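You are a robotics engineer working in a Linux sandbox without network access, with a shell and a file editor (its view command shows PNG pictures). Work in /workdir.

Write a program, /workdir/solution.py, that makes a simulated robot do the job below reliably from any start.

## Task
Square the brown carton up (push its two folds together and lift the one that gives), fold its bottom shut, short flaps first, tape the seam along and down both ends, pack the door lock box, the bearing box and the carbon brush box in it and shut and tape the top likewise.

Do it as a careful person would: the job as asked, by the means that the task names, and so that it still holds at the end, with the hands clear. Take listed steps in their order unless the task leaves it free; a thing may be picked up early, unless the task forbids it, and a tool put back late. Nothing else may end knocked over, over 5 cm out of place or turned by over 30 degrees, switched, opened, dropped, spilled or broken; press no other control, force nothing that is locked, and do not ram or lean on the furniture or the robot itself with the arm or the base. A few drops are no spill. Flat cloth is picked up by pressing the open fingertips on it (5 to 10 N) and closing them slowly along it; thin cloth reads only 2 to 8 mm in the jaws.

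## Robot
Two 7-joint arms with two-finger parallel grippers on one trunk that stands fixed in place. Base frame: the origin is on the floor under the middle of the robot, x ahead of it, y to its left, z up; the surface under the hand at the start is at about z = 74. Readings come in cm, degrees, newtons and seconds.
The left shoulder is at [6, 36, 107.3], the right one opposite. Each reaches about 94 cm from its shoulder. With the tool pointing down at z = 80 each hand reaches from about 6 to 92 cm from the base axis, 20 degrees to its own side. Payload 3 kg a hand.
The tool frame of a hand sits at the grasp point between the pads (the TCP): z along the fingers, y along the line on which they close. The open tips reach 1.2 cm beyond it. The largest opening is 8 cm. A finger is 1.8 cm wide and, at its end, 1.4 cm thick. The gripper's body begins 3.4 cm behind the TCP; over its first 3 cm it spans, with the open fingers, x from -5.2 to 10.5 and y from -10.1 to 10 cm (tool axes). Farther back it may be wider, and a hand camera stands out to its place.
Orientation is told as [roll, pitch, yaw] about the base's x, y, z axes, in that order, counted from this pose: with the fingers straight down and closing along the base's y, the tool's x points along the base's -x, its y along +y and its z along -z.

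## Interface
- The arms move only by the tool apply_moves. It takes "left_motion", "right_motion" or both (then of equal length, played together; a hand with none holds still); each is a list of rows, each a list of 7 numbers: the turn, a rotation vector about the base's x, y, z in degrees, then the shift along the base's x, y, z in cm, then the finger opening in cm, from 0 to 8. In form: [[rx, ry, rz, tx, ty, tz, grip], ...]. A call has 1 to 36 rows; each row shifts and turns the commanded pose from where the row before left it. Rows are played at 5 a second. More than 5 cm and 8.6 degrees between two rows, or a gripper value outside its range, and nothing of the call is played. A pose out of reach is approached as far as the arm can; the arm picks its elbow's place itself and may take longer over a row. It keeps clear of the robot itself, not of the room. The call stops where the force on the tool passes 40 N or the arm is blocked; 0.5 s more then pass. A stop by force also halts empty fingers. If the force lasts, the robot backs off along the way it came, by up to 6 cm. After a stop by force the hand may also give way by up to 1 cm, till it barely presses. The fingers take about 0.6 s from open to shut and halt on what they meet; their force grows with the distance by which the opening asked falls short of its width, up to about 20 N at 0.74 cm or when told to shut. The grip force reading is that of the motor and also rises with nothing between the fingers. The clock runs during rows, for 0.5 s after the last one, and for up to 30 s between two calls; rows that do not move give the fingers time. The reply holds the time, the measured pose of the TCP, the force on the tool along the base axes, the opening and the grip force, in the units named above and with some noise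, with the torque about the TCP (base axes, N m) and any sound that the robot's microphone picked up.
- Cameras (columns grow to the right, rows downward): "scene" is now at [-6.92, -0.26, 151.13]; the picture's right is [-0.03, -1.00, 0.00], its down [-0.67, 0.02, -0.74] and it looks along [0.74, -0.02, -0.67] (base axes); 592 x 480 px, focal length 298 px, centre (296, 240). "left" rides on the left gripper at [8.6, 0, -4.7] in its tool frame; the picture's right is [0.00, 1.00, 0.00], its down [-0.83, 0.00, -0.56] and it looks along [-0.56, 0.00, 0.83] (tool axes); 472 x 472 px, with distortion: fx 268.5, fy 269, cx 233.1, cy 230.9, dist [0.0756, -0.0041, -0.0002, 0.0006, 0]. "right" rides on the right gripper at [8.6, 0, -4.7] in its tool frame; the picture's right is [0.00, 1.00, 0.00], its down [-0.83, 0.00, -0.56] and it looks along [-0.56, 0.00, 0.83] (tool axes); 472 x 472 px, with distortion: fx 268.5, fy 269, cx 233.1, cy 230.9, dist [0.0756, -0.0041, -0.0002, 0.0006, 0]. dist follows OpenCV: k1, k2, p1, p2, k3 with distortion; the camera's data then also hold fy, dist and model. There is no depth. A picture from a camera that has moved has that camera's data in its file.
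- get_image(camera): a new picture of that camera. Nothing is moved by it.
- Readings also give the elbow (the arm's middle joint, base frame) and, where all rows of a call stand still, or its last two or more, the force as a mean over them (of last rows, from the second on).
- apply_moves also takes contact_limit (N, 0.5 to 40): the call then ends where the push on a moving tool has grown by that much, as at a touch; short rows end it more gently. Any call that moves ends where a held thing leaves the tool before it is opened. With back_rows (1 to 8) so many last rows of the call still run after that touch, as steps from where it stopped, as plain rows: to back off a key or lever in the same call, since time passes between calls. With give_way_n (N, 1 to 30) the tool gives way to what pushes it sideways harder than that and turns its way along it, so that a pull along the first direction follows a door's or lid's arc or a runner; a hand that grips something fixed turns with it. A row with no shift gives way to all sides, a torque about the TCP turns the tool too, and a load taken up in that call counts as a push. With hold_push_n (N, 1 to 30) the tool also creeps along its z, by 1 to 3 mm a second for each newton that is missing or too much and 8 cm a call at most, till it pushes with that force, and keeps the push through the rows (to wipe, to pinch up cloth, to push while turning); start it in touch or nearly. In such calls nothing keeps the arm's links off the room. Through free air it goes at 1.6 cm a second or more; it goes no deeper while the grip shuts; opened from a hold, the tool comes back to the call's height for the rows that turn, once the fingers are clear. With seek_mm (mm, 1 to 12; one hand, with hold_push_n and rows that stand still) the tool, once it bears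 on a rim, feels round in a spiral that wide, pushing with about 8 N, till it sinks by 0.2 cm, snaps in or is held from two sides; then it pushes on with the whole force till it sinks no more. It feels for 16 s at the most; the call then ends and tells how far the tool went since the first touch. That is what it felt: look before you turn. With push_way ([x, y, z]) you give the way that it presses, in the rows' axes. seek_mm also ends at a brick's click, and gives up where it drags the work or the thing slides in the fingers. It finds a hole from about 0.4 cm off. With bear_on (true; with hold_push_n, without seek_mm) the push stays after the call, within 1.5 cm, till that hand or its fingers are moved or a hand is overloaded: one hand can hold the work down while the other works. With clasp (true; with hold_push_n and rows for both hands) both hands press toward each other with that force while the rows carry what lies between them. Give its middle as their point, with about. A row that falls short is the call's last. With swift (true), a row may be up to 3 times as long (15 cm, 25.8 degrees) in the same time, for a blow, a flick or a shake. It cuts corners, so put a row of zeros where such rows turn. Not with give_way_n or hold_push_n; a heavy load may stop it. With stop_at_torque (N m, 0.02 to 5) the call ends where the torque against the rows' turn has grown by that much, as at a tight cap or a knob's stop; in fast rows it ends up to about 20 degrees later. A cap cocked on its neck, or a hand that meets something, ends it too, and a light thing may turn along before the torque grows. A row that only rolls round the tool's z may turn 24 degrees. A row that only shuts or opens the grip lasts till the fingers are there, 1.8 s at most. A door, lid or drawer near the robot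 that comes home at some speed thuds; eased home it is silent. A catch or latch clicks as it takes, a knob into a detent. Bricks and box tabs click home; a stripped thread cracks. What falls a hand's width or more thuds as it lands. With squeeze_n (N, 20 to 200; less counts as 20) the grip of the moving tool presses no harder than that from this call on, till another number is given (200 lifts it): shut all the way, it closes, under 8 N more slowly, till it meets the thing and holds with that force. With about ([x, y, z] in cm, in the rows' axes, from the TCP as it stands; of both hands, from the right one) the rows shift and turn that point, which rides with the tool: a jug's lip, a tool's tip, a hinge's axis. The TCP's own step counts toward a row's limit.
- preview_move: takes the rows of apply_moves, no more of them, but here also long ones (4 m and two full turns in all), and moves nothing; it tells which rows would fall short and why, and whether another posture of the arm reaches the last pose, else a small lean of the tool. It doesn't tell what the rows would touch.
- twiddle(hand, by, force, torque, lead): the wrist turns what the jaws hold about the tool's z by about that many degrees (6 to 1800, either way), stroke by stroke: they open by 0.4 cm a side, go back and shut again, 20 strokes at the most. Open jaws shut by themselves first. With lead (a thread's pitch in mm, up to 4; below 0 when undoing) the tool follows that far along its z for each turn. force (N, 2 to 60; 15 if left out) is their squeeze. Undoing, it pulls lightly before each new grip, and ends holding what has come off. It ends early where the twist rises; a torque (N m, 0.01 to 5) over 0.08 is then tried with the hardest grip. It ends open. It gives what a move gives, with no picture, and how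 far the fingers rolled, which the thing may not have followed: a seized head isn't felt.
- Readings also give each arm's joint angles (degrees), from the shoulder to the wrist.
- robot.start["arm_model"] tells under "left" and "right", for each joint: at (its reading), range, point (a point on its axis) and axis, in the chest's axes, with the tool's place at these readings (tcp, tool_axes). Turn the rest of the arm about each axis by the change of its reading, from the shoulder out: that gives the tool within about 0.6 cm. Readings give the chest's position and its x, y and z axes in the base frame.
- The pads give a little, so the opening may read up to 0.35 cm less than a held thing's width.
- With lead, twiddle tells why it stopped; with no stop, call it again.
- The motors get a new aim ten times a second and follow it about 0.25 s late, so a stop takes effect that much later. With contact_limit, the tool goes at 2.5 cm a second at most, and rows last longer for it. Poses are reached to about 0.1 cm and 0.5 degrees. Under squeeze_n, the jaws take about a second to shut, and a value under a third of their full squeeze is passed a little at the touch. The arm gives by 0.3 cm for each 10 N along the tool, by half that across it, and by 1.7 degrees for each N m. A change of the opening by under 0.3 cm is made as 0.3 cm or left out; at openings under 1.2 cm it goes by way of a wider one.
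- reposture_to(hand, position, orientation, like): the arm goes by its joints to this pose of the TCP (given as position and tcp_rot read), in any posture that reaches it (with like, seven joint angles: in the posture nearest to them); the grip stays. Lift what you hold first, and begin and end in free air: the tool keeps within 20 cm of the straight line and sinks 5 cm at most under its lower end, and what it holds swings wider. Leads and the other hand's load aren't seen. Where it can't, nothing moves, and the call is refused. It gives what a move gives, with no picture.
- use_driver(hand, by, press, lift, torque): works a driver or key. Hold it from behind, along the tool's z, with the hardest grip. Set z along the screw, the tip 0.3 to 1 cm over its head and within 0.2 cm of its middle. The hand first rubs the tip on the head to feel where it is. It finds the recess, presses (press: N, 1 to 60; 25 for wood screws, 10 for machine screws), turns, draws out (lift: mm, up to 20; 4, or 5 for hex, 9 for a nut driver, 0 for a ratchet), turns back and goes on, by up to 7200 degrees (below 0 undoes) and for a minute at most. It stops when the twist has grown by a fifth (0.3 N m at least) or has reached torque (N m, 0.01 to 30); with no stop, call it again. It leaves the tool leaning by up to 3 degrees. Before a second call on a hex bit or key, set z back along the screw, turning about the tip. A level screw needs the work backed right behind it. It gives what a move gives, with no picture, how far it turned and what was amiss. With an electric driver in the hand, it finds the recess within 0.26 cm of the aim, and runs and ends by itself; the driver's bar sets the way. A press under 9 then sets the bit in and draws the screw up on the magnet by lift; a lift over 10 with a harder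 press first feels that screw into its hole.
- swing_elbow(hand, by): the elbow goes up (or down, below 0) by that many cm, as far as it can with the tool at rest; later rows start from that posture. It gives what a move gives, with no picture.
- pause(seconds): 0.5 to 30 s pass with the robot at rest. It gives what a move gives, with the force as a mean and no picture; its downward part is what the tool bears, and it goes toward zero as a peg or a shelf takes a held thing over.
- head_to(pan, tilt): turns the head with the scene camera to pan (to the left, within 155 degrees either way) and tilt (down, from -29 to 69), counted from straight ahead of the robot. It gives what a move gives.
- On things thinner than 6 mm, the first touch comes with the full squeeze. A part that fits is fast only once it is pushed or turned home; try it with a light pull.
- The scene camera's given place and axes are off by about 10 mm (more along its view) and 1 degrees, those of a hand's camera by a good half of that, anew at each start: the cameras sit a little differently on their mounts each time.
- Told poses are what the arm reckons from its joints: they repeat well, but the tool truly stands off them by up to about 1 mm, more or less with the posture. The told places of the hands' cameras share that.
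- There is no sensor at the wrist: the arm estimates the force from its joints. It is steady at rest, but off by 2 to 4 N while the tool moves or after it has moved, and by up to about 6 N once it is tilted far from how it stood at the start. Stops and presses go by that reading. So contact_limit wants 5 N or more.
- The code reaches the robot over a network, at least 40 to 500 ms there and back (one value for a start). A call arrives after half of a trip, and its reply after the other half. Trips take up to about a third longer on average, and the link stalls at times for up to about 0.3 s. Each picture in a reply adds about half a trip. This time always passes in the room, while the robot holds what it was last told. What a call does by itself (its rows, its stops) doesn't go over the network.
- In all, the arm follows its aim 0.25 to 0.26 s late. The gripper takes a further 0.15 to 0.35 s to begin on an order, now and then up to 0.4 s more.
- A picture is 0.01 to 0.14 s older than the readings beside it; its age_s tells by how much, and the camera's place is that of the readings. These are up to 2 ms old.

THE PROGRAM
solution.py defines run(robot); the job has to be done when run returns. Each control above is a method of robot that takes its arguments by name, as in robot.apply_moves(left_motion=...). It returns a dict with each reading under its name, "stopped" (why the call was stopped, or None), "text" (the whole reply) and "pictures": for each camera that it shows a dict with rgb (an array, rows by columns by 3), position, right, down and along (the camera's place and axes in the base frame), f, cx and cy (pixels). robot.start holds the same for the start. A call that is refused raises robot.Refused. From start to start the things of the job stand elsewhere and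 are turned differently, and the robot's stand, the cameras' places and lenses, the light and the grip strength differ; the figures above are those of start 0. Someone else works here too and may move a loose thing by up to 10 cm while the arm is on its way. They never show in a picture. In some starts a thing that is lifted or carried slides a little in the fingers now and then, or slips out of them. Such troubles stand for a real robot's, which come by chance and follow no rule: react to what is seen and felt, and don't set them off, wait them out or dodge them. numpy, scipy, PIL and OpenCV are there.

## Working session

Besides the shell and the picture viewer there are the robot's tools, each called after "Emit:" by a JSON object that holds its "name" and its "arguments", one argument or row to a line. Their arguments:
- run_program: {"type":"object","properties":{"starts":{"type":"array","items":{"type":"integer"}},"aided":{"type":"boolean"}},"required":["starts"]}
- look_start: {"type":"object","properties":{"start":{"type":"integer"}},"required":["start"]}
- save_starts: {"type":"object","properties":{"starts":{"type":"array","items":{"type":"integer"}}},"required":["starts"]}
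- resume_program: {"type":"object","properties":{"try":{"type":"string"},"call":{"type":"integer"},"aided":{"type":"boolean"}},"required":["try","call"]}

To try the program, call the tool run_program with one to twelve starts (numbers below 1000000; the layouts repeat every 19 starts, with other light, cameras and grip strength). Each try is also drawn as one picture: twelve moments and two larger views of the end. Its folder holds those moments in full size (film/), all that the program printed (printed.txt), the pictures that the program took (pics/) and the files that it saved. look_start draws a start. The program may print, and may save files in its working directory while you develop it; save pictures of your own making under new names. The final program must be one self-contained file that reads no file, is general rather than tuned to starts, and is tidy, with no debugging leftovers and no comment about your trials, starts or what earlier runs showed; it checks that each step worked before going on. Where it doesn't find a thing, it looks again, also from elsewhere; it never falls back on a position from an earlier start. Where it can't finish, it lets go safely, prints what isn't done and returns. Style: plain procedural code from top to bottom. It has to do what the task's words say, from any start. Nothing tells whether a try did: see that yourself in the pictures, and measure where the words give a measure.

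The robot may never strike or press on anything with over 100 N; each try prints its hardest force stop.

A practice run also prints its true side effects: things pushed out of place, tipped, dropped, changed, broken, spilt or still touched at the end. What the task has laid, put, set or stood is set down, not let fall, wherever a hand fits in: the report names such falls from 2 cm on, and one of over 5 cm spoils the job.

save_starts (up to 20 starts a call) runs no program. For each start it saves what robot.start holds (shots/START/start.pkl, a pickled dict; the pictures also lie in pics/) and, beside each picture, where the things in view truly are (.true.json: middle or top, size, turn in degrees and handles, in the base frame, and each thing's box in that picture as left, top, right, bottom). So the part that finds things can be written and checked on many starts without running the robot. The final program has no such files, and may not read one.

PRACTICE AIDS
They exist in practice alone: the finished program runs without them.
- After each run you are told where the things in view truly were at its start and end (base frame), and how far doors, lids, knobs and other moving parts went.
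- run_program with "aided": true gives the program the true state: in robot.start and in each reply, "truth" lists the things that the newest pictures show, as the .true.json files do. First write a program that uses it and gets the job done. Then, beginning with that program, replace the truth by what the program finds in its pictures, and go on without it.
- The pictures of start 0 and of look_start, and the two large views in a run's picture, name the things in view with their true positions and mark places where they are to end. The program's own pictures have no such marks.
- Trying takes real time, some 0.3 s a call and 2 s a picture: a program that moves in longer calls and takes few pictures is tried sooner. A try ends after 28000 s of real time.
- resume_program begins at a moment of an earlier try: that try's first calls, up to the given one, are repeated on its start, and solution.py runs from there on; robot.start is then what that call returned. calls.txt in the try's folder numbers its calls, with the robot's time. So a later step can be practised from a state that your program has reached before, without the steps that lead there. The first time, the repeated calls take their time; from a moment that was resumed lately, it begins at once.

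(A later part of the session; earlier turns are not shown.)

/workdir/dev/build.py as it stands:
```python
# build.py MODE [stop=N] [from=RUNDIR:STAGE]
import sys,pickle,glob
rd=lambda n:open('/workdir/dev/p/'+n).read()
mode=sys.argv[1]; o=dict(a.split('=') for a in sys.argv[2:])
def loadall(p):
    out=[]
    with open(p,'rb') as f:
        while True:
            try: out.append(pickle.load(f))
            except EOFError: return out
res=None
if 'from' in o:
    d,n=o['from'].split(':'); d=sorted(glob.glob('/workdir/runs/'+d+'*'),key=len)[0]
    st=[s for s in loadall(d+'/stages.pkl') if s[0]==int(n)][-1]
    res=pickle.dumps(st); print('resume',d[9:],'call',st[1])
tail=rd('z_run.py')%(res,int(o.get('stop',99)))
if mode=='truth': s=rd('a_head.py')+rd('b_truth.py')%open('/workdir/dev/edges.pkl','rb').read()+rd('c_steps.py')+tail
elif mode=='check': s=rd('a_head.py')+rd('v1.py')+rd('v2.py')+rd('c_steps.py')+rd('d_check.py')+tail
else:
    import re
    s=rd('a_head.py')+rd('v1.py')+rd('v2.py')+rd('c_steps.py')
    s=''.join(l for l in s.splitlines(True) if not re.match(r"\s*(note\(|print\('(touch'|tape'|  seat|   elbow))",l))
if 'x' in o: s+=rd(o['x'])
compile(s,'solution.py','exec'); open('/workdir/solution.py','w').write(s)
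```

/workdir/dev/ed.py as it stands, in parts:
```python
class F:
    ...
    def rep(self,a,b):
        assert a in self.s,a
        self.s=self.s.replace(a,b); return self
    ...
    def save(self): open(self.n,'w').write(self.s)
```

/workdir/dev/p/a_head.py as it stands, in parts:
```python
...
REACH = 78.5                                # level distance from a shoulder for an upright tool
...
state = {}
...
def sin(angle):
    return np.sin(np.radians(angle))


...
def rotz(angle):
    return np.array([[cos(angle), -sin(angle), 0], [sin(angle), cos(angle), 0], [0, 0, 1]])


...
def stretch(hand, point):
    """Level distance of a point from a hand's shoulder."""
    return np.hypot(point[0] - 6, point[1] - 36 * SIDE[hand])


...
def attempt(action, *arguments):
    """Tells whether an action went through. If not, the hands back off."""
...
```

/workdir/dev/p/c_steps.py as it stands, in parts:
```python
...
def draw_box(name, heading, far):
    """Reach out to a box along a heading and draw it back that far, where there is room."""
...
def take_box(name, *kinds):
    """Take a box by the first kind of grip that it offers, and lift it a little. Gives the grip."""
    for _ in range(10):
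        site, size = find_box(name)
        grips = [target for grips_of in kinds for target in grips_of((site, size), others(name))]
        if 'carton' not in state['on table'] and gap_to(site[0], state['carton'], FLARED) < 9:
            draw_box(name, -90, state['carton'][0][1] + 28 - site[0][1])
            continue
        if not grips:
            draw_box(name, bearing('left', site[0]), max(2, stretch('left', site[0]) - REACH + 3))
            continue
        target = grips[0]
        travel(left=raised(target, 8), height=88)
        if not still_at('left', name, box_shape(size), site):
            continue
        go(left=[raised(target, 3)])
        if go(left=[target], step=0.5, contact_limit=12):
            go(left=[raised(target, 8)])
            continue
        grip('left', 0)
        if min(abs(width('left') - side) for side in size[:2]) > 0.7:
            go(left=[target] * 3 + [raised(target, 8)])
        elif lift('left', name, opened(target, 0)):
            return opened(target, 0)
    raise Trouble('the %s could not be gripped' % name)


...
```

```bash
cd /workdir/dev; cat ed.py; cat p/x5.py; ls /workdir/runs | tail -20; python - <<'E'
from ed import F
f=F('p/c_steps.py') if False else None
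E
```

```text
class F:
    def __init__(self,n): self.n='/workdir/dev/p/'+n; self.s=open(self.n).read()
    def rep(self,a,b):
        assert a in self.s,a
        self.s=self.s.replace(a,b); return self
    def cut(self,a,b,new):
        i=self.s.index(a); j=self.s.index(b,i) if b else len(self.s); self.s=self.s[:i]+new+self.s[j:]; return self
    def save(self): open(self.n,'w').write(self.s)

import random as _rnd
_S = b'\x80\x04\x95.\x06\x00\x00\x00\x00\x00\x00}\x94(G@|\xf9\x99\x99\x99\x99\x9a}\x94(\x8c\x04left\x94\x8c\x16numpy._core.multiarray\x94\x8c\x0c_reconstruct\x94\x93\x94\x8c\x05numpy\x94\x8c\x07ndarray\x94\x93\x94K\x00\x85\x94C\x01b\x94\x87\x94R\x94(K\x01K\x03\x85\x94h\x06\x8c\x05dtype\x94\x93\x94\x8c\x02f8\x94\x89\x88\x87\x94R\x94(K\x03\x8c\x01<\x94NNNJ\xff\xff\xff\xffJ\xff\xff\xff\xffK\x00t\x94b\x89C\x18\x0c\x9a\xc3\xbc^9K@Pu\x14\n\x98\x08 @\xb0A\xd7>-v\\@\x94t\x94bh\x05h\x08K\x00\x85\x94h\n\x87\x94R\x94(K\x01K\x03K\x03\x86\x94h\x12\x89CH\xact\n9\x0f\xf4\xe1\xbfG\x87\x15Y~6\xea?\x0f)\x7fza\x87\xbe?M\x81\xdch\xda\xa3\xe9?yI|\xf8\xbcZ\xe2?Z\xd3\xf7\x9e\xc2\xcc\xc5\xbf\xf6XB\xac\xd9\x9c\xca\xbf\x00\x00\x00\x00\x00\x00\x00\x00\x80\x00z2\xfcL\xef\xbf\x94t\x94bK\x08\x87\x94\x8c\x05right\x94h\x05h\x08K\x00\x85\x94h\n\x87\x94R\x94(K\x01K\x03\x85\x94h\x12\x89C\x18\x0c\x9a\xc3\xbc^9K@Up\xa7y8\xef3\xc0\xb0A\xd7>-v\\@\x94t\x94bh\x05h\x08K\x00\x85\x94h\n\x87\x94R\x94(K\x01K\x03K\x03\x86\x94h\x12\x89CH\xact\n9\x0f\xf4\xe1\xbfG\x87\x15Y~6\xea\xbf\x0f)\x7fza\x87\xbe?M\x81\xdch\xda\xa3\xe9\xbfyI|\xf8\xbcZ\xe2?Z\xd3\xf7\x9e\xc2\xcc\xc5?\xf6XB\xac\xd9\x9c\xca\xbf\x00\x00\x00\x00\x00\x00\x00\x00\x80\x00z2\xfcL\xef\xbf\x94t\x94bK\x08\x87\x94\x8c\x05heard\x94\x8c\x00\x94\x8c\x05mount\x94}\x94(h\x02h\x05h\x08K\x00\x85\x94h\n\x87\x94R\x94(K\x01K\x06\x85\x94h\x12\x89C0\xc1\xf3\xed\xc9\xf3\xe5\xd4\xbf\xbbn\xc1\xc2\xfd(\xc7\xbf\xed\x8b\xde\xbc\xa8\x8d\xd1\xbfI\x14\xee\\A\xdc\xda?9\xaf\xf9\x12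;<\xed?\xe7\xa9\xd0_\x074\xe3\xbf\x94t\x94bh\x1eh\x05h\x08K\x00\x85\x94h\n\x87\x94R\x94(K\x01K\x06\x85\x94h\x12\x89C0\x1b\xcfK\xb4^\x9a\xcb?\x8bF\x95]\xb7\xd0\xe0\xbftnSY\xd5\xf2\xea\xbf\xa8\x8c\t\xca\xab\x9d\xe7\xbfh\x90\x1b\x11\x9b\x13\xc9?\x13Jd\xfb\x13\x12\xad\xbf\x94t\x94bu\x8c\ntable tint\x94}\x94(h\x02h\x05h\x08K\x00\x85\x94h\n\x87\x94R\x94(K\x01K\x02\x85\x94h\x0f\x8c\x02f4\x94\x89\x88\x87\x94R\x94(K\x03h\x13NNNJ\xff\xff\xff\xffJ\xff\xff\xff\xffK\x00t\x94b\x89C\x08\xcf]\xce<\x9a?\x0e>\x94t\x94bh\x1eh\x05h\x08K\x00\x85\x94h\n\x87\x94R\x94(K\x01K\x02\x85\x94hD\x89C\x08\xceO.=\xa9\xeb\xf5=\x94t\x94bu\x8c\x04edge\x94h\x03\x8c\x06scalar\x94\x93\x94h\x0f\x8c\x02f8\x94\x89\x88\x87\x94R\x94(K\x03h\x13NNNJ\xff\xff\xff\xffJ\xff\xff\xff\xffK\x00t\x94bC\x08\x00\x00\x00\x00\x00\xc0I@\x94\x86\x94R\x94\x8c\tleft edge\x94hPhSC\x08\x00\x00\x00\x00\x00\xa0C@\x94\x86\x94R\x94\x8c\x06carton\x94h\x05h\x08K\x00\x85\x94h\n\x87\x94R\x94(K\x01K\x03\x85\x94h\x12\x89C\x18\xae"\xd5\x8c\xdf\rP@\xe3\xa7q\xbc~\x9d\x1b\xc0\x00\x00\x00\x00\x00\x00\x00\x00\x94t\x94bG\xbf\xd2\xa0\x99)\x0b\xa9\x9e\x86\x94\x8c\x03gun\x94h\x05h\x08K\x00\x85\x94h\n\x87\x94R\x94(K\x01K\x03\x85\x94h\x12\x89C\x18wR\x03\xfe#\xa4R@\n\xcc\xe8"\x1e\xfcM\xc0\x00\x00\x00\x00\x00\x00\x00\x00\x94t\x94bG@9\xea=\xf0\x97,\x90\x86\x94\x8c\x08on table\x94}\x94(\x8c\rdoor lock box\x94h\x05h\x08K\x00\x85\x94h\n\x87\x94R\x94(K\x01K\x03\x85\x94h\x12\x89C\x18\x00\x00\x00\x00\x00\x00L@\x00\x00\x00\x00\x00\x00<@\x00\x00\x00\x00\x00\x00\x00\x00\x94t\x94bG@V\x80\x00\x00\x00\x00\x00\x86\x94hPhSC\x08ffffff"@\x94\x86\x94R\x94hPhSC\x08\xcd\xcc\xcc\xcc\xcc\xcc\x14@\x94\x86\x94R\x94G@\x10\x00\x00\x00\x00\x00\x00\x87\x94\x86\x94\x8c\x0bbearing box\x94h\x05h\x08K\x00\x85\x94h\n\x87\x94R\x94(K\x01K\x03\x85\x94h\x12\x89C\x18\x00\x00\x00\x00\x00\x80P@\x00\x00\x00\x00\x00\x00:@\x00\x00\x00\x00\x00\x00\x00\x00\x94t\x94bG\x00\x00\x00\x00\x00\x00\x00\x00\x86\x94hPhSC\x08\xcd\xcc\xcc\xcc\xcc\xcc\x14@\x94\x86\x94R\x94hPhSC\x08\xcd\xcc\xcc\xcc\xcc\xcc\x14@\x94\x86\x94R\x94G@\x00\x00\x00\x00\x00\x00\x00\x87\x94\x86\x94\x8c\x10carbon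 brush box\x94h\x05h\x08K\x00\x85\x94h\n\x87\x94R\x94(K\x01K\x03\x85\x94h\x12\x89C\x18\x00\x00\x00\x00\x00\xc0P@\x00\x00\x00\x00\x00\x80A@\x00\x00\x00\x00\x00\x00\x00\x00\x94t\x94bG\x00\x00\x00\x00\x00\x00\x00\x00\x86\x94hPhSC\x08\x00\x00\x00\x00\x00\x00\x1e@\x94\x86\x94R\x94hPhSC\x08\x00\x00\x00\x00\x00\x00\x10@\x94\x86\x94R\x94G@\x04\xcc\xcc\xcc\xcc\xcc\xcd\x87\x94\x86\x94u\x8c\x04spot\x94h\x05h\x08K\x00\x85\x94h\n\x87\x94R\x94(K\x01K\x03\x85\x94h\x12\x89C\x18\x00\x00\x00\x00\x00\x00P@\x00\x00\x00\x00\x00\x00\x18\xc0\x00\x00\x00\x00\x00\x00\x00\x00\x94t\x94bG\x00\x00\x00\x00\x00\x00\x00\x00\x86\x94\x8c\nas gripped\x94h\x05h\x08K\x00\x85\x94h\n\x87\x94R\x94(K\x01M1\x01M\xd8\x01\x86\x94h\x0f\x8c\x02b1\x94\x89\x88\x87\x94R\x94(K\x03\x8c\x01|\x94NNNJ\xff\xff\xff\xffJ\xff\xff\xff\xffK\x00t\x94b\x89BX2\x02\x00\x01\x01\x01\x01\x01\x01\x01\x01\x01\x01\x01\x01\x01\x01\x01\x01\x01\x01\x01\x01\x01\x01\x01\x01\x01\x01\x01\x01\x01\x01\x01\x01\x01\x01\x01\x01\x01\x01\x01\x01\x01\x01\x01\x01\x01\x01\x01\x01\x01\x01\x01\x01\x01\x01\x01\x01\x01\x01\x01\x01\x01\x01\x01\x01\x01\x01\x01\x01\x01\x01\x01\x01\x01\x01\x01\x01\x01\x01\x01\x01\x01\x01\x01\x01\x01\x01\x01\x01\x01\x01\x01\x01\x01\x01\x01\x01\x01\x01\x01\x01\x01\x01\x01\x01\x01\x01\x01\x01\x01\x01\x01\x01\x01\x01\x01\x01\x01\x01\x01\x01\x01\x01\x01\x01\x01\x01\x01\x01\x01\x01\x01\x01\x01\x01\x01\x01\x01\x01\x01\x01\x01\x01\x01\x01\x01\x01\x01\x01\x01\x01\x01\x01\x01\x01\x01\x01\x01\x01\x01\x01\x01\x01\x01\x01\x01\x01\x01\x01\x01\x01\x01\x01\x01\x01\x01\x01\x01\x01\x01\x01\x01\x01\x01\x01\x01\x01\x01\x01\x01\x01\x01\x01\x01\x01\x01\x01\x01\x01\x01\x01\x01\x01\x01\x01\x01\x01\x01\x01\x01\x01\x01\x01\x01\x01\x01\x01\x01\x01\x01\x01\x01\x01\x01\x01\x01\x01\x01\x01\x01\x01\x01\x01\x01\x01\x01\x01\x01\x01\x01\x01\x01\x01\x01\x01\x01\x01\x01\x01\x01\x01\x01\x01\x01\x01\x01\x01\x01\x01\x01\x01\x01\x01\x01\x01\x01\x01\x01\x01\x01\x01\x01\x01\x01\x01\x01\x01\x01\x01\x01\x01\x01\x01\x01\x01\x01\x01\x01\x01\x01\x01\x01\x01\x01\x01\x01\x01\x01\x01\x01\x01\x01\x01\x01\x01\x01\x01\x01\x01\x01\x01\x01\x01\x01\x01\x01\x01\x01\x01\x01\x01\x01\x01\x01\x01\x01\x01\x01\x01\x01\x01\x01\x01\x01\x01\x01\x01\x01\x01\x01\x01\x01\x01\x01\x01\x01\x01\x01\x01\x01\x01\x01\x01\x01\x01\x01\x01\x01\x01\x01\x01\x01\x01\x01\x01\x01\x01\x01\x01\x01\x01\x01\x01\x01\x01\x01\x01\x01\x01\x01\x01\x01\x01\x01\x01\x01\x01\x01\x01\x01\x01\x01\x01\x01\x01\x01\x0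1\x01\x01\x01\x01\x01\x01\x01\x01\x01\x01\x01\x01\x01\x01\x01\x01\x01\x01\x01\x01\x01\x01\x00\x00\x00\x00\x00\x00\x00\x00\x00\x00\x00\x00\x00\x00\x00\x00\x00\x00\x00\x00\x00\x00\x00\x00\x00\x00\x00\x00\x00\x00\x00\x00\x00\x00\x00\x00\x00\x00\x00\x00\x00\x00\x00\x00\x00\x00\x00\x00\x00\x00\x00\x00\x00\x00\x01\x01\x01\x01\x01\x01\x01\x01\x01\x01\x01\x01\x01\x01\x01\x01\x01\x01\x01\x01\x01\x01\x01\x01\x01\x01\x01\x01\x01\x01\x01\x01\x01\x01\x01\x01\x01\x01\x01\x01\x01\x01\x01\x01\x01\x01\x01\x01\x01\x01\x01\x01\x01\x01\x01\x01\x01\x01\x01\x01\x01\x01\x01\x01\x01\x01\x01\x01\x01\x01\x01\x01\x01\x01\x01\x01\x01\x01\x01\x01\x01\x01\x01\x01\x01\x01\x01\x01\x01\x01\x01\x01\x01\x01\x01\x01\x01\x01\x01\x01\x01\x01\x01\x01\x01\x01\x01\x01\x01\x01\x01\x01\x01\x01\x01\x01\x01\x01\x01\x01\x01\x01\x01\x01\x01\x01\x01\x01\x01\x01\x01\x01\x01\x01\x01\x01\x01\x01\x01\x01\x01\x01\x01\x01\x01\x01\x01\x01\x01\x01\x01\x01\x01\x01\x01\x01\x01\x01\x01\x01\x01\x01\x01\x01\x01\x01\x01\x01\x01\x01\x01\x01\x01\x01\x01\x01\x01\x01\x01\x01\x01\x01\x01\x01\x01\x01\x01\x01\x01\x01\x01\x01\x01\x01\x01\x01\x01\x01\x01\x01\x01\x01\x01\x01\x01\x01\x01\x01\x01\x01\x01\x01\x01\x01\x01\x01\x01\x01\x01\x01\x01\x01\x01\x01\x01\x01\x01\x01\x01\x01\x01\x01\x01\x01\x01\x01\x01\x01\x01\x01\x01\x01\x01\x01\x01\x01\x01\x01\x01\x01\x01\x01\x01\x01\x01\x01\x01\x01\x01\x01\x01\x01\x01\x01\x01\x01\x01\x01\x01\x01\x01\x01\x01\x01\x01\x01\x01\x01\x01\x01\x01\x01\x01\x01\x01\x01\x01\x01\x01\x01\x01\x01\x01\x01\x01\x01\x01\x01\x01\x01\x01\x01\x01\x01\x01\x01\x01\x01\x01\x01\x01\x01\x01\x01\x01\x01\x01\x01\x01\x01\x01\x01\x01\x01\x01\x01\x01\x01\x01\x01\x01\x01\x01\x01\x01\x01\x01\x01\x01\x01\x01\x01\x01\x01\x01\x01\x01\x01\x01\x01\x01\x01\x01\x01\x01\x01\x01\x01\x01\x01\x01\x01\x01\x01\x01\x01\x01\x01\x01\x01\x01\x01\x01\x01\x01\x01\x01\x01\x01\x01\x01\x01\x01\x01\x01\x01\x01\x01\x01\x01\x01\x01\x01\x01\x01\x01\x01\x01\x01\x01\x01\x01\x01\x01\x01\x01\x01\x01\x01\x01\x01\x01\x01\x01\x01\x01\x01\x01\x00\x00\x00\x00\x00\x00\x00\x00\x00\x00\x00\x00\x00\x00\x00\x00\x00\x00\x00\x00\x00\x00\x00\x00\x00\x00\x00\x00\x00\x00\x00\x00\x00\x00\x00\x00\x00\x00\x00\x00\x00\x00\x00\x00\x00\x00\x00\x00\x00\x00\x00\x00\x00\x00\x01\x01\x01\x01\x01\x01\x01\x01\x01\x01\x01\x01\x01\x01\x01\x01\x01\x01\x01\x01\x01\x01\x01\x01\x01\x01\x01\x01\x01\x01\x01\x01\x01\x01\x01\x01\x01\x01\x01\x01\x01\x01\x01\x01\x01\x01\x01\x01\x01\x01\x01\x0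1\x01\x01\x01\x01\x01\x01\x01\x01\x01\x01\x01\x01\x01\x01\x01\x01\x01\x01\x01\x01\x01\x01\x01\x01\x01\x01\x01\x01\x01\x01\x01\x01\x01\x01\x01\x01\x01\x01\x01\x01\x01\x01\x01\x01\x01\x01\x01\x01\x01\x01\x01\x01\x01\x01\x01\x01\x01\x01\x01\x01\x01\x01\x01\x01\x01\x01\x01\x01\x01\x01\x01\x01\x01\x01\x01\x01\x01\x01\x01\x01\x01\x01\x01\x01\x01\x01\x01\x01\x01\x01\x01\x01\x01\x01\x01\x01\x01\x01\x01\x01\x01\x01\x01\x01\x01\x01\x01\x01\x01\x01\x01\x01\x01\x01\x01\x01\x01\x01\x01\x01\x01\x01\x01\x01\x01\x01\x01\x01\x01\x01\x01\x01\x01\x01\x01\x01\x01\x01\x01\x01\x01\x01\x01\x01\x01\x01\x01\x01\x01\x01\x01\x01\x01\x01\x01\x01\x01\x01\x01\x01\x01\x01\x01\x01\x01\x01\x01\x01\x01\x01\x01\x01\x01\x01\x01\x01\x01\x01\x01\x01\x01\x01\x01\x01\x01\x01\x01\x01\x01\x01\x01\x01\x01\x01\x01\x01\x01\x01\x01\x01\x01\x01\x01\x01\x01\x01\x01\x01\x01\x01\x01\x01\x01\x01\x01\x01\x01\x01\x01\x01\x01\x01\x01\x01\x01\x01\x01\x01\x01\x01\x01\x01\x01\x01\x01\x01\x01\x01\x01\x01\x01\x01\x01\x01\x01\x01\x01\x01\x01\x01\x01\x01\x01\x01\x01\x01\x01\x01\x01\x01\x01\x01\x01\x01\x01\x01\x01\x01\x01\x01\x01\x01\x01\x01\x01\x01\x01\x01\x01\x01\x01\x01\x01\x01\x01\x01\x01\x01\x01\x01\x01\x01\x01\x01\x01\x01\x01\x01\x01\x01\x01\x01\x01\x01\x01\x01\x01\x01\x01\x01\x01\x01\x01\x01\x01\x01\x01\x01\x01\x01\x01\x01\x01\x01\x01\x01\x01\x01\x01\x01\x01\x01\x01\x01\x01\x01\x01\x01\x01\x01\x01\x01\x01\x01\x01\x01\x01\x01\x01\x01\x01\x01\x01\x01\x01\x01\x01\x01\x01\x01\x01\x01\x01\x01\x01\x00\x00\x00\x00\x00\x00\x00\x00\x00\x00\x00\x00\x00\x00\x00\x00\x00\x00\x00\x00\x00\x00\x00\x00\x00\x00\x00\x00\x00\x00\x00\x00\x00\x00\x00\x00\x00\x00\x00\x00\x00\x00\x00\x00\x00\x00\x00\x00\x00\x00\x00\x00\x00\x00\x00\x01\x01\x01\x01\x01\x01\x01\x01\x01\x01\x01\x01\x01\x01\x01\x01\x01\x01\x01\x01\x01\x01\x01\x01\x01\x01\x01\x01\x01\x01\x01\x01\x01\x01\x01\x01\x01\x01\x01\x01\x01\x01\x01\x01\x01\x01\x01\x01\x01\x01\x01\x01\x01\x01\x01\x01\x01\x01\x01\x01\x01\x01\x01\x01\x01\x01\x01\x01\x01\x01\x01\x01\x01\x01\x01\x01\x01\x01\x01\x01\x01\x01\x01\x01\x01\x01\x01\x01\x01\x01\x01\x01\x01\x01\x01\x01\x01\x01\x01\x01\x01\x01\x01\x01\x01\x01\x01\x01\x01\x01\x01\x01\x01\x01\x01\x01\x01\x01\x01\x01\x01\x01\x01\x01\x01\x01\x01\x01\x01\x01\x01\x01\x01\x01\x01\x01\x01\x01\x01\x01\x01\x01\x01\x01\x01\x01\x01\x01\x01\x01\x01\x01\x01\x01\x01\x01\x01\x01\x01\x01\x01\x01\x01\x01\x01\x01\x01\x01\x01\x01\x01\x01\x01\x01\x01\x01\x01\x01\x01\x0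1\x01\x01\x01\x01\x01\x01\x01\x01\x01\x01\x01\x01\x01\x01\x01\x01\x01\x01\x01\x01\x01\x01\x01\x01\x01\x01\x01\x01\x01\x01\x01\x01\x01\x01\x01\x01\x01\x01\x01\x01\x01\x01\x01\x01\x01\x01\x01\x01\x01\x01\x01\x01\x01\x01\x01\x01\x01\x01\x01\x01\x01\x01\x01\x01\x01\x01\x01\x01\x01\x01\x01\x01\x01\x01\x01\x01\x01\x01\x01\x01\x01\x01\x01\x01\x01\x01\x01\x01\x01\x01\x01\x01\x01\x01\x01\x01\x01\x01\x01\x01\x01\x01\x01\x01\x01\x01\x01\x01\x01\x01\x01\x01\x01\x01\x01\x01\x01\x01\x01\x01\x01\x01\x01\x01\x01\x01\x01\x01\x01\x01\x01\x01\x01\x01\x01\x01\x01\x01\x01\x01\x01\x01\x01\x01\x01\x01\x01\x01\x01\x01\x01\x01\x01\x01\x01\x01\x01\x01\x01\x01\x01\x01\x01\x01\x01\x01\x01\x01\x01\x01\x01\x01\x01\x01\x01\x01\x01\x01\x01\x01\x01\x01\x01\x01\x01\x01\x01\x01\x01\x01\x01\x01\x01\x01\x01\x01\x01\x01\x01\x01\x01\x01\x01\x01\x01\x01\x01\x01\x01\x01\x01\x01\x01\x01\x01\x01\x01\x01\x01\x01\x01\x01\x01\x01\x01\x01\x01\x01\x01\x01\x01\x01\x01\x01\x01\x01\x01\x00\x00\x00\x00\x00\x00\x00\x00\x00\x00\x00\x00\x00\x00\x00\x00\x00\x00\x00\x00\x00\x00\x00\x00\x00\x00\x00\x00\x00\x00\x00\x00\x00\x00\x00\x00\x00\x00\x00\x00\x00\x00\x00\x00\x00\x00\x00\x00\x00\x00\x00\x00\x00\x00\x00\x01\x01\x01\x01\x01\x01\x01\x01\x01\x01\x01\x01\x01\x01\x01\x01\x01\x01\x01\x01\x01\x01\x01\x01\x01\x01\x01\x01\x01\x01\x01\x01\x01\x01\x01\x01\x01\x01\x01\x01\x01\x01\x01\x01\x01\x01\x01\x01\x01\x01\x01\x01\x01\x01\x01\x01\x01\x01\x01\x01\x01\x01\x01\x01\x01\x01\x01\x01\x01\x01\x01\x01\x01\x01\x01\x01\x01\x01\x01\x01\x01\x01\x01\x01\x01\x01\x01\x01\x01\x01\x01\x01\x01\x01\x01\x01\x01\x01\x01\x01\x01\x01\x01\x01\x01\x01\x01\x01\x01\x01\x01\x01\x01\x01\x01\x01\x01\x01\x01\x01\x01\x01\x01\x01\x01\x01\x01\x01\x01\x01\x01\x01\x01\x01\x01\x01\x01\x01\x01\x01\x01\x01\x01\x01\x01\x01\x01\x01\x01\x01\x01\x01\x01\x01\x01\x01\x01\x01\x01\x01\x01\x01\x01\x01\x01\x01\x01\x01\x01\x01\x01\x01\x01\x01\x01\x01\x01\x01\x01\x01\x01\x01\x01\x01\x01\x01\x01\x01\x01\x01\x01\x01\x01\x01\x01\x01\x01\x01\x01\x01\x01\x01\x01\x01\x01\x01\x01\x01\x01\x01\x01\x01\x01\x01\x01\x01\x01\x01\x01\x01\x01\x01\x01\x01\x01\x01\x01\x01\x01\x01\x01\x01\x01\x01\x01\x01\x01\x01\x01\x01\x01\x01\x01\x01\x01\x01\x01\x01\x01\x01\x01\x01\x01\x01\x01\x01\x01\x01\x01\x01\x01\x01\x01\x01\x01\x01\x01\x01\x01\x01\x01\x01\x01\x01\x01\x01\x01\x01\x01\x01\x01\x01\x01\x01\x01\x01\x01\x01\x01\x01\x01\x01\x01\x01\x01\x01\x01\x01\x01\x01\x01\x01\x01\x01\x01\x01\x01\x0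1\x01\x01\x01\x01\x01\x01\x01\x01\x01\x01\x01\x01\x01\x01\x01\x01\x01\x01\x01\x01\x01\x01\x01\x01\x01\x01\x01\x01\x01\x01\x01\x01\x01\x01\x01\x01\x01\x01\x01\x01\x01\x01\x01\x01\x01\x01\x01\x01\x01\x01\x01\x01\x01\x01\x01\x01\x01\x01\x01\x01\x01\x01\x01\x01\x01\x01\x01\x01\x01\x01\x01\x01\x01\x01\x01\x01\x01\x01\x01\x01\x01\x01\x01\x01\x01\x01\x01\x01\x01\x01\x01\x01\x01\x01\x01\x01\x01\x01\x01\x01\x01\x01\x01\x01\x01\x01\x01\x01\x01\x00\x00\x00\x00\x00\x00\x00\x00\x00\x00\x00\x00\x00\x00\x00\x00\x00\x00\x00\x00\x00\x00\x00\x00\x00\x00\x00\x00\x00\x00\x00\x00\x00\x00\x00\x00\x00\x00\x00\x00\x00\x00\x00\x00\x00\x00\x00\x00\x00\x00\x00\x00\x00\x00\x00\x01\x01\x01\x01\x01\x01\x01\x01\x01\x01\x01\x01\x01\x01\x01\x01\x01\x01\x01\x01\x01\x01\x01\x01\x01\x01\x01\x01\x01\x01\x01\x01\x01\x01\x01\x01\x01\x01\x01\x01\x01\x01\x01\x01\x01\x01\x01\x01\x01\x01\x01\x01\x01\x01\x01\x01\x01\x01\x01\x01\x01\x01\x01\x01\x01\x01\x01\x01\x01\x01\x01\x01\x01\x01\x01\x01\x01\x01\x01\x01\x01\x01\x01\x01\x01\x01\x01\x01\x01\x01\x01\x01\x01\x01\x01\x01\x01\x01\x01\x01\x01\x01\x01\x01\x01\x01\x01\x01\x01\x01\x01\x01\x01\x01\x01\x01\x01\x01\x01\x01\x01\x01\x01\x01\x01\x01\x01\x01\x01\x01\x01\x01\x01\x01\x01\x01\x01\x01\x01\x01\x01\x01\x01\x01\x01\x01\x01\x01\x01\x01\x01\x01\x01\x01\x01\x01\x01\x01\x01\x01\x01\x01\x01\x01\x01\x01\x01\x01\x01\x01\x01\x01\x01\x01\x01\x01\x01\x01\x01\x01\x01\x01\x01\x01\x01\x01\x01\x01\x01\x01\x01\x0< truncated 3455350 characters >\x01\x01\x01\x01\x01\x01\x01\x01\x01\x01\x01\x01\x01\x01\x01\x01\x01\x01\x01\x01\x01\x01\x01\x01\x01\x01\x01\x01\x01\x01\x01\x01\x01\x01\x01\x01\x01\x01\x01\x01\x01\x01\x01\x01\x01\x01\x01\x01\x01\x01\x01\x01\x01\x01\x01\x01\x01\x01\x01\x01\x01\x01\x01\x01\x01\x01\x01\x01\x01\x01\x01\x01\x01\x01\x01\x01\x01\x01\x01\x01\x01\x01\x01\x01\x01\x01\x01\x01\x01\x01\x01\x01\x01\x01\x01\x01\x01\x01\x01\x01\x01\x01\x01\x01\x01\x01\x01\x01\x01\x01\x01\x01\x01\x01\x01\x01\x01\x01\x01\x01\x01\x01\x01\x01\x01\x01\x01\x01\x01\x01\x01\x01\x01\x01\x01\x01\x01\x01\x01\x01\x01\x01\x01\x01\x01\x01\x01\x01\x01\x01\x01\x01\x01\x01\x01\x01\x01\x01\x01\x01\x01\x01\x01\x01\x01\x01\x01\x01\x01\x01\x01\x01\x01\x01\x01\x01\x01\x01\x01\x01\x01\x01\x01\x01\x01\x01\x01\x01\x01\x01\x01\x01\x01\x01\x01\x01\x01\x01\x01\x01\x01\x01\x01\x01\x01\x01\x01\x01\x01\x01\x01\x01\x01\x01\x01\x01\x01\x01\x01\x01\x01\x01\x01\x01\x01\x01\x01\x01\x01\x01\x01\x01\x01\x01\x01\x01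\x01\x01\x01\x01\x01\x01\x01\x01\x01\x01\x01\x01\x01\x01\x01\x01\x01\x01\x01\x01\x01\x01\x01\x01\x01\x01\x01\x01\x01\x01\x01\x01\x01\x01\x01\x01\x01\x01\x01\x01\x01\x01\x01\x01\x01\x01\x01\x01\x01\x01\x01\x01\x01\x01\x00\x00\x00\x00\x00\x00\x00\x00\x00\x00\x00\x00\x00\x00\x00\x00\x00\x00\x00\x00\x00\x00\x00\x00\x00\x00\x00\x00\x00\x00\x00\x00\x00\x00\x00\x00\x00\x00\x00\x00\x00\x00\x00\x00\x00\x00\x00\x00\x00\x00\x00\x00\x00\x00\x00\x00\x00\x00\x00\x00\x00\x00\x00\x00\x00\x00\x00\x00\x00\x00\x00\x00\x00\x00\x00\x00\x00\x00\x00\x00\x00\x00\x00\x00\x00\x00\x00\x00\x00\x00\x00\x00\x00\x00\x00\x00\x00\x00\x00\x00\x00\x00\x00\x00\x00\x01\x01\x01\x01\x01\x01\x01\x01\x01\x01\x01\x01\x01\x01\x01\x01\x01\x01\x01\x01\x01\x01\x01\x01\x01\x01\x01\x01\x01\x01\x01\x01\x01\x01\x01\x01\x01\x01\x01\x01\x01\x01\x01\x01\x01\x01\x01\x01\x01\x01\x01\x01\x01\x01\x01\x01\x01\x01\x01\x01\x01\x01\x01\x01\x01\x01\x01\x01\x01\x01\x01\x01\x01\x01\x01\x01\x01\x01\x01\x01\x01\x01\x01\x01\x01\x01\x01\x01\x01\x01\x01\x01\x01\x01\x01\x01\x01\x01\x01\x01\x01\x01\x01\x01\x01\x01\x01\x01\x01\x01\x01\x01\x01\x01\x01\x01\x01\x01\x01\x01\x01\x01\x01\x01\x01\x01\x01\x01\x01\x01\x01\x01\x01\x01\x01\x01\x01\x01\x01\x01\x01\x01\x01\x01\x01\x01\x01\x01\x01\x01\x01\x01\x01\x01\x01\x01\x01\x01\x01\x01\x01\x01\x01\x01\x01\x01\x01\x01\x01\x01\x01\x01\x01\x01\x01\x01\x01\x01\x01\x01\x01\x01\x01\x01\x01\x01\x01\x01\x01\x01\x01\x01\x01\x01\x01\x01\x01\x01\x01\x01\x01\x01\x01\x01\x01\x01\x01\x01\x01\x01\x01\x01\x01\x01\x01\x01\x01\x01\x01\x01\x01\x01\x01\x01\x01\x01\x01\x01\x01\x01\x01\x01\x01\x01\x01\x01\x01\x01\x01\x01\x01\x01\x01\x01\x01\x01\x01\x01\x01\x01\x01\x01\x01\x01\x01\x01\x01\x01\x01\x01\x01\x01\x01\x01\x01\x01\x01\x01\x01\x01\x01\x01\x01\x01\x01\x01\x01\x01\x01\x01\x01\x01\x01\x01\x01\x01\x01\x01\x01\x01\x01\x01\x01\x01\x01\x01\x01\x01\x01\x01\x01\x01\x01\x01\x01\x01\x01\x01\x01\x01\x01\x01\x01\x01\x01\x01\x01\x01\x01\x01\x01\x01\x01\x01\x01\x01\x01\x01\x01\x01\x01\x01\x01\x01\x01\x01\x01\x01\x01\x01\x01\x01\x01\x01\x01\x01\x01\x01\x01\x01\x01\x01\x01\x01\x01\x01\x01\x01\x01\x01\x01\x01\x01\x01\x01\x01\x01\x01\x00\x00\x00\x00\x00\x00\x00\x00\x00\x00\x00\x00\x00\x00\x00\x00\x00\x00\x00\x00\x00\x00\x00\x00\x00\x00\x00\x00\x00\x00\x00\x00\x00\x00\x00\x00\x00\x00\x00\x00\x00\x00\x00\x00\x00\x00\x00\x00\x00\x00\x00\x00\x00\x00\x00\x00\x00\x00\x00\x00\x00\x00\x00\x00\x00\x00\x00\x00\x00\x00\x00\x00\x00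\x00\x00\x00\x00\x00\x00\x00\x00\x00\x00\x00\x00\x00\x00\x00\x00\x00\x00\x00\x00\x00\x00\x00\x00\x00\x00\x00\x00\x00\x00\x00\x01\x01\x01\x01\x01\x01\x01\x01\x01\x01\x01\x01\x01\x01\x01\x01\x01\x01\x01\x01\x01\x01\x01\x01\x01\x01\x01\x01\x01\x01\x01\x01\x01\x01\x01\x01\x01\x01\x01\x01\x01\x01\x01\x01\x01\x01\x01\x01\x01\x01\x01\x01\x01\x01\x01\x01\x01\x01\x01\x01\x01\x01\x01\x01\x01\x01\x01\x01\x01\x01\x01\x01\x01\x01\x01\x01\x01\x01\x01\x01\x01\x01\x01\x01\x01\x01\x01\x01\x01\x01\x01\x01\x01\x01\x01\x01\x01\x01\x01\x01\x01\x01\x01\x01\x01\x01\x01\x01\x01\x01\x01\x01\x01\x01\x01\x01\x01\x01\x01\x01\x01\x01\x01\x01\x01\x01\x01\x01\x01\x01\x01\x01\x01\x01\x01\x01\x01\x01\x01\x01\x01\x01\x01\x01\x01\x01\x01\x01\x01\x01\x01\x01\x01\x01\x01\x01\x01\x01\x01\x01\x01\x01\x01\x01\x01\x01\x01\x01\x01\x01\x01\x01\x01\x01\x01\x01\x01\x01\x01\x01\x01\x01\x01\x01\x01\x01\x01\x01\x01\x01\x01\x01\x01\x01\x01\x01\x01\x01\x01\x01\x01\x01\x01\x01\x01\x01\x01\x01\x01\x01\x01\x01\x01\x01\x01\x01\x01\x01\x01\x01\x01\x01\x01\x01\x01\x01\x01\x01\x01\x01\x01\x01\x01\x01\x01\x01\x01\x01\x01\x01\x01\x01\x01\x01\x01\x01\x01\x01\x01\x01\x01\x01\x01\x01\x01\x01\x01\x01\x01\x01\x01\x01\x01\x01\x01\x01\x01\x01\x01\x01\x01\x01\x01\x01\x01\x01\x01\x01\x01\x01\x01\x01\x01\x01\x01\x01\x01\x01\x01\x01\x01\x01\x01\x01\x01\x01\x01\x01\x01\x01\x01\x01\x01\x01\x01\x01\x01\x01\x01\x01\x01\x01\x01\x01\x01\x01\x01\x01\x01\x01\x01\x01\x01\x01\x01\x01\x01\x01\x01\x01\x01\x01\x01\x01\x01\x01\x01\x01\x01\x01\x01\x01\x01\x01\x01\x01\x01\x01\x01\x01\x01\x01\x01\x01\x01\x01\x01\x01\x01\x01\x01\x01\x01\x01\x01\x01\x01\x01\x00\x00\x00\x00\x00\x00\x00\x00\x00\x00\x00\x00\x00\x00\x00\x00\x00\x00\x00\x00\x00\x00\x00\x00\x00\x00\x00\x00\x00\x00\x00\x00\x00\x00\x00\x00\x00\x00\x00\x00\x00\x00\x00\x00\x00\x00\x00\x00\x00\x00\x00\x00\x00\x00\x00\x00\x00\x00\x00\x00\x00\x00\x00\x00\x00\x00\x00\x00\x00\x00\x00\x00\x00\x00\x00\x00\x00\x00\x00\x00\x00\x00\x00\x00\x00\x00\x00\x00\x00\x00\x00\x00\x00\x00\x00\x00\x00\x00\x00\x00\x00\x00\x00\x00\x01\x01\x01\x01\x01\x01\x01\x01\x01\x01\x01\x01\x01\x01\x01\x01\x01\x01\x01\x01\x01\x01\x01\x01\x01\x01\x01\x01\x01\x01\x01\x01\x01\x01\x01\x01\x01\x01\x01\x01\x01\x01\x01\x01\x01\x01\x01\x01\x01\x01\x01\x01\x01\x01\x01\x01\x01\x01\x01\x01\x01\x01\x01\x01\x01\x01\x01\x01\x01\x01\x01\x01\x01\x01\x01\x01\x01\x01\x01\x01\x01\x01\x01\x01\x01\x01\x01\x01\x01\x01\x01\x01\x01\x01\x01\x01\x01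\x01\x01\x01\x01\x01\x01\x01\x01\x01\x01\x01\x01\x01\x01\x01\x01\x01\x01\x01\x01\x01\x01\x01\x01\x01\x01\x01\x01\x01\x01\x01\x01\x01\x01\x01\x01\x01\x01\x01\x01\x01\x01\x01\x01\x01\x01\x01\x01\x01\x01\x01\x01\x01\x01\x01\x01\x01\x01\x01\x01\x01\x01\x01\x01\x01\x01\x01\x01\x01\x01\x01\x01\x01\x01\x01\x01\x01\x01\x01\x01\x01\x01\x01\x01\x01\x01\x01\x01\x01\x01\x01\x01\x01\x01\x01\x01\x01\x01\x01\x01\x01\x01\x01\x01\x01\x01\x01\x01\x01\x01\x01\x01\x01\x01\x01\x01\x01\x01\x01\x01\x01\x01\x01\x01\x01\x01\x01\x01\x01\x01\x01\x01\x01\x01\x01\x01\x01\x01\x01\x01\x01\x01\x01\x01\x01\x01\x01\x01\x01\x01\x01\x01\x01\x01\x01\x01\x01\x01\x01\x01\x01\x01\x01\x01\x01\x01\x01\x01\x01\x01\x01\x01\x01\x01\x01\x01\x01\x01\x01\x01\x01\x01\x01\x01\x01\x01\x01\x01\x01\x01\x01\x01\x01\x01\x01\x01\x01\x01\x01\x01\x01\x01\x01\x01\x01\x01\x01\x01\x01\x01\x01\x01\x01\x01\x01\x01\x01\x01\x01\x01\x01\x01\x01\x01\x01\x01\x01\x01\x01\x01\x01\x01\x01\x01\x01\x01\x01\x01\x01\x01\x01\x01\x01\x01\x01\x01\x01\x01\x01\x01\x01\x01\x01\x01\x01\x01\x01\x01\x01\x01\x01\x01\x01\x01\x01\x01\x01\x01\x01\x01\x01\x00\x00\x00\x00\x00\x00\x00\x00\x00\x00\x00\x00\x00\x00\x00\x00\x00\x00\x00\x00\x00\x00\x00\x00\x00\x00\x00\x00\x00\x00\x00\x00\x00\x00\x00\x00\x00\x00\x00\x00\x00\x00\x00\x00\x00\x00\x00\x00\x00\x00\x00\x00\x00\x00\x00\x00\x00\x00\x00\x00\x00\x00\x00\x00\x00\x00\x00\x00\x00\x00\x00\x00\x00\x00\x00\x00\x00\x00\x00\x00\x00\x00\x00\x00\x00\x00\x00\x00\x00\x00\x00\x00\x00\x00\x00\x00\x00\x00\x00\x00\x00\x00\x00\x00\x01\x01\x01\x01\x01\x01\x01\x01\x01\x01\x01\x01\x01\x01\x01\x01\x01\x01\x01\x01\x01\x01\x01\x01\x01\x01\x01\x01\x01\x01\x01\x01\x01\x01\x01\x01\x01\x01\x01\x01\x01\x01\x01\x01\x01\x01\x01\x01\x01\x01\x01\x01\x01\x01\x01\x01\x01\x01\x01\x01\x01\x01\x01\x01\x01\x01\x01\x01\x01\x01\x01\x01\x01\x01\x01\x01\x01\x01\x01\x01\x01\x01\x01\x01\x01\x01\x01\x01\x01\x01\x01\x01\x01\x01\x01\x01\x01\x01\x01\x01\x01\x01\x01\x01\x01\x01\x01\x01\x01\x01\x01\x01\x01\x01\x01\x01\x01\x01\x01\x01\x01\x01\x01\x01\x01\x01\x01\x01\x01\x01\x01\x01\x01\x01\x01\x01\x01\x01\x01\x01\x01\x01\x01\x01\x01\x01\x01\x01\x01\x01\x01\x01\x01\x01\x01\x01\x01\x01\x01\x01\x01\x01\x01\x01\x01\x01\x01\x01\x01\x01\x01\x01\x01\x01\x01\x01\x01\x01\x01\x01\x01\x01\x01\x01\x01\x01\x01\x01\x01\x01\x01\x01\x01\x01\x01\x01\x01\x01\x01\x01\x01\x01\x01\x01\x01\x01\x01\x01\x01\x01\x01\x01\x01\x01\x01\x01\x01\x01\x01\x01\x01\x01\x01\x01\x01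\x01\x01\x01\x01\x01\x01\x01\x01\x01\x01\x01\x01\x01\x01\x01\x01\x01\x01\x01\x01\x01\x01\x01\x01\x01\x01\x01\x01\x01\x01\x01\x01\x01\x01\x01\x01\x01\x01\x01\x01\x01\x01\x01\x01\x01\x01\x01\x01\x01\x01\x01\x01\x01\x01\x01\x01\x01\x01\x01\x01\x01\x01\x01\x01\x01\x01\x01\x01\x01\x01\x01\x01\x01\x01\x01\x01\x01\x01\x01\x01\x01\x01\x01\x01\x01\x01\x01\x01\x01\x01\x01\x01\x01\x01\x01\x01\x01\x01\x01\x01\x01\x01\x01\x01\x01\x01\x01\x01\x01\x01\x01\x01\x01\x01\x01\x01\x01\x01\x01\x01\x01\x01\x01\x01\x01\x01\x01\x01\x01\x01\x01\x01\x01\x01\x01\x01\x01\x01\x01\x01\x01\x01\x01\x00\x00\x00\x00\x00\x00\x00\x00\x00\x00\x00\x00\x00\x00\x00\x00\x00\x00\x00\x00\x00\x00\x00\x00\x00\x00\x00\x00\x00\x00\x00\x00\x00\x00\x00\x00\x00\x00\x00\x00\x00\x00\x00\x00\x00\x00\x00\x00\x00\x00\x00\x00\x00\x00\x00\x00\x00\x00\x00\x00\x00\x00\x00\x00\x00\x00\x00\x00\x00\x00\x00\x00\x00\x00\x00\x00\x00\x00\x00\x00\x00\x00\x00\x00\x00\x00\x00\x00\x00\x00\x00\x00\x00\x00\x00\x00\x00\x00\x00\x00\x00\x00\x00\x00\x01\x01\x01\x01\x01\x01\x01\x01\x01\x01\x01\x01\x01\x01\x01\x01\x01\x01\x01\x01\x01\x01\x01\x01\x01\x01\x01\x01\x01\x01\x01\x01\x01\x01\x01\x01\x01\x01\x01\x01\x01\x01\x01\x01\x01\x01\x01\x01\x01\x01\x01\x01\x01\x01\x01\x01\x01\x01\x01\x01\x01\x01\x01\x01\x01\x01\x01\x01\x01\x01\x01\x01\x01\x01\x01\x01\x01\x01\x01\x01\x01\x01\x01\x01\x01\x01\x01\x01\x01\x01\x01\x01\x01\x01\x01\x01\x01\x01\x01\x01\x01\x01\x01\x01\x01\x01\x01\x01\x01\x01\x01\x01\x01\x01\x01\x01\x01\x01\x01\x01\x01\x01\x01\x01\x01\x01\x01\x01\x01\x01\x01\x01\x01\x01\x01\x01\x01\x01\x01\x01\x01\x01\x01\x01\x01\x01\x01\x01\x01\x01\x01\x01\x01\x01\x01\x01\x01\x01\x01\x01\x01\x01\x01\x01\x01\x01\x01\x01\x01\x01\x01\x01\x01\x01\x01\x01\x01\x01\x01\x01\x01\x01\x01\x01\x01\x01\x01\x01\x01\x01\x01\x01\x01\x01\x01\x01\x01\x01\x01\x01\x01\x01\x01\x01\x01\x01\x01\x01\x01\x01\x01\x01\x01\x01\x01\x01\x01\x01\x01\x01\x01\x01\x01\x01\x01\x01\x01\x01\x01\x01\x01\x01\x01\x01\x01\x01\x01\x01\x01\x01\x01\x01\x01\x01\x01\x01\x01\x01\x01\x01\x01\x01\x01\x01\x01\x01\x01\x01\x01\x01\x01\x01\x01\x01\x01\x01\x01\x01\x01\x01\x01\x01\x01\x01\x01\x01\x01\x01\x01\x01\x01\x01\x01\x01\x01\x01\x01\x01\x01\x01\x01\x01\x01\x01\x01\x01\x01\x01\x01\x01\x01\x01\x01\x01\x01\x01\x01\x01\x01\x01\x01\x01\x01\x01\x01\x01\x01\x01\x01\x01\x01\x01\x01\x01\x01\x01\x01\x01\x01\x01\x01\x01\x01\x01\x01\x01\x01\x01\x01\x01\x01\x01\x01\x01\x01\x01\x01\x01\x01\x01\x01\x01\x01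\x01\x01\x01\x01\x01\x01\x01\x01\x01\x01\x01\x01\x01\x01\x01\x00\x00\x00\x00\x00\x00\x00\x00\x00\x00\x00\x00\x00\x00\x00\x00\x00\x00\x00\x00\x00\x00\x00\x00\x00\x00\x00\x00\x00\x00\x00\x00\x00\x00\x00\x00\x00\x00\x00\x00\x00\x00\x00\x00\x00\x00\x00\x00\x00\x00\x00\x00\x00\x00\x00\x00\x00\x00\x00\x00\x00\x00\x00\x00\x00\x00\x00\x00\x00\x00\x00\x00\x00\x00\x00\x00\x00\x00\x00\x00\x00\x00\x00\x00\x00\x00\x00\x00\x00\x00\x00\x00\x00\x00\x00\x00\x00\x00\x00\x00\x00\x00\x00\x00\x01\x01\x01\x01\x01\x01\x01\x01\x01\x01\x01\x01\x01\x01\x01\x01\x01\x01\x01\x01\x01\x01\x01\x01\x01\x01\x01\x01\x01\x01\x01\x01\x01\x01\x01\x01\x01\x01\x01\x01\x01\x01\x01\x01\x01\x01\x01\x01\x01\x01\x01\x01\x01\x01\x01\x01\x01\x01\x01\x01\x01\x01\x01\x01\x01\x01\x01\x01\x01\x01\x01\x01\x01\x01\x01\x01\x01\x01\x01\x01\x01\x01\x01\x01\x01\x01\x01\x01\x01\x01\x01\x01\x01\x01\x01\x01\x01\x01\x01\x01\x01\x01\x01\x01\x01\x01\x01\x01\x01\x01\x01\x01\x01\x01\x01\x01\x01\x01\x01\x01\x01\x01\x01\x01\x01\x01\x01\x01\x01\x01\x01\x01\x01\x01\x01\x01\x01\x01\x01\x01\x01\x01\x01\x01\x01\x01\x01\x01\x01\x01\x01\x01\x01\x01\x01\x01\x01\x01\x01\x01\x01\x01\x01\x01\x01\x01\x01\x01\x01\x01\x01\x01\x01\x01\x01\x01\x01\x01\x01\x01\x01\x01\x01\x01\x01\x01\x01\x01\x01\x01\x01\x01\x01\x01\x01\x01\x01\x01\x01\x01\x01\x01\x01\x01\x01\x01\x01\x01\x01\x01\x01\x01\x01\x01\x01\x01\x01\x01\x01\x01\x01\x01\x01\x01\x01\x01\x01\x01\x01\x01\x01\x01\x01\x01\x01\x01\x01\x01\x01\x01\x01\x01\x01\x01\x01\x01\x01\x01\x01\x01\x01\x01\x01\x01\x01\x01\x01\x01\x01\x01\x01\x01\x01\x01\x01\x01\x01\x01\x01\x01\x01\x01\x01\x01\x01\x01\x01\x01\x01\x01\x01\x01\x01\x01\x01\x01\x01\x01\x01\x01\x01\x01\x01\x01\x01\x01\x01\x01\x01\x01\x01\x01\x01\x01\x01\x01\x01\x01\x01\x01\x01\x01\x01\x01\x01\x01\x01\x01\x01\x01\x01\x01\x01\x01\x01\x01\x01\x01\x01\x01\x01\x01\x01\x01\x01\x01\x01\x01\x01\x01\x01\x01\x01\x01\x01\x01\x01\x01\x01\x01\x01\x01\x01\x01\x01\x01\x01\x01\x01\x01\x01\x01\x01\x01\x01\x01\x01\x01\x00\x00\x00\x00\x00\x00\x00\x00\x00\x00\x00\x00\x00\x00\x00\x00\x00\x00\x00\x00\x00\x00\x00\x00\x00\x00\x00\x00\x00\x00\x00\x00\x00\x00\x00\x00\x00\x00\x00\x00\x00\x00\x00\x00\x00\x00\x00\x00\x00\x00\x00\x00\x00\x00\x00\x00\x00\x00\x00\x00\x00\x00\x00\x00\x00\x00\x00\x00\x00\x00\x00\x00\x00\x00\x00\x00\x00\x00\x00\x00\x00\x00\x00\x00\x00\x00\x00\x00\x00\x00\x00\x00\x00\x00\x00\x00\x00\x00\x00\x00\x00\x00\x00\x00\x95\xa7\x00\x00\x00\x00\x00\x00\x00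\x94t\x94b\x8c\x04form\x94(G@U\x10\x00\x00\x00\x00\x00G\xc0I\x00\x00\x00\x00\x00\x00G\xc0I\x00\x00\x00\x00\x00\x00h\x05h\x08K\x00\x85\x94h\n\x87\x94R\x94(K\x01K\x03K\x03\x86\x94jd\x03\x00\x00\x88CH\x00\x00\x00\x00\x00\x00\x00\x00\x00\x00\x00\x00\x00\x00\xf0?\x00\x00\x00\x00\x00\x00\x00\x00\x00\x00\x00\x00\x00\x00\xf0\xbf\x00\x00\x00\x00\x00\x00\x00\x80\x00\x00\x00\x00\x00\x00\x00\x80\x00\x00\x00\x00\x00\x00\x00\x00\x00\x00\x00\x00\x00\x00\x00\x00\x00\x00\x00\x00\x00\x00\xf0?\x94t\x94bt\x94\x8c\x08gun home\x94j\xb5\x03\x00\x00uu.'
_travel = travel; _done = set(); _R = _rnd.SystemRandom()
def travel(left=None, right=None, site=BASE, height=SAFE):
    f = inspect.stack()[1]
    if f.function == 'lower_into_carton' and f.frame.f_locals['name'] not in _done:
        name = f.frame.f_locals['name']; _done.add(name)
        a, b, k = state['left'], pose_on(site, left), _R.uniform(0.35, 0.62)
        p = a[0] + (b[0] - a[0]) * min(k, 1); p[2] = height
        R = Rotation.from_rotvec(Rotation.from_matrix(b[1] @ a[1].T).as_rotvec() * min(k, 1)).as_matrix() @ a[1]
        go(left=[raised(a, height - a[0][2]), (p, R, 0)], step=4.5)
        go(left=[(p, R, 8)] * 4); wait(1); snap('scene', 'dropped'); g = state['T'].get(name)
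        print('CHECK drop', name, round(k, 2), np.round(p - site[0]), g and (np.round(g['centre'] - site[0], 1).tolist(), g['yaw'], g['tilt']))
        raise Slipped()
    return _travel(left, right, site, height)
def _load():
    S = pickle.loads(_S); state.update(S[min(S, key=lambda t: abs(t - state['reply']['time']))])
def _shift():
    state['spot'] = site_at(state['spot'][0][0] + 1, state['spot'][0][1] + 3, 0)
    reshape(state['form'], centre, TOP_RIM); print('CHECK centre', state['spot'], state['carton'])
STEPS = (('load', _load, ()),) + STEPS[8:10]
058_start106
058_start107
058_start108
058_start109
058_start110
058_start111
058_start112
058_start113
058_start114
059_start105
060_start105
061_start112
062_start112
063_start112
064_start105
065_start107
066_start114
067_start105
068_start107
069_start114
```

```bash
cd /workdir/dev; python - <<'E'
from ed import F
f=F('c_steps.py')
f.rep("""            draw_box(name, -90, state['carton'][0][1] + 28 - site[0][1])
""","""            heading = next((heading for heading in (-90, -75, -60) if stretch('left', site[0] - 11 * rotz(heading) @ X) < REACH - 1), -45)
            attempt(draw_box, name, heading, (state['carton'][0][1] + 28 - site[0][1]) / sin(-heading))
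""")
f.save()
E
python build.py check x=x5.py; ls -la /workdir/solution.py
```

```text
-rw-r--r-- 1 agent agent 3553770 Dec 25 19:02 /workdir/solution.py
```

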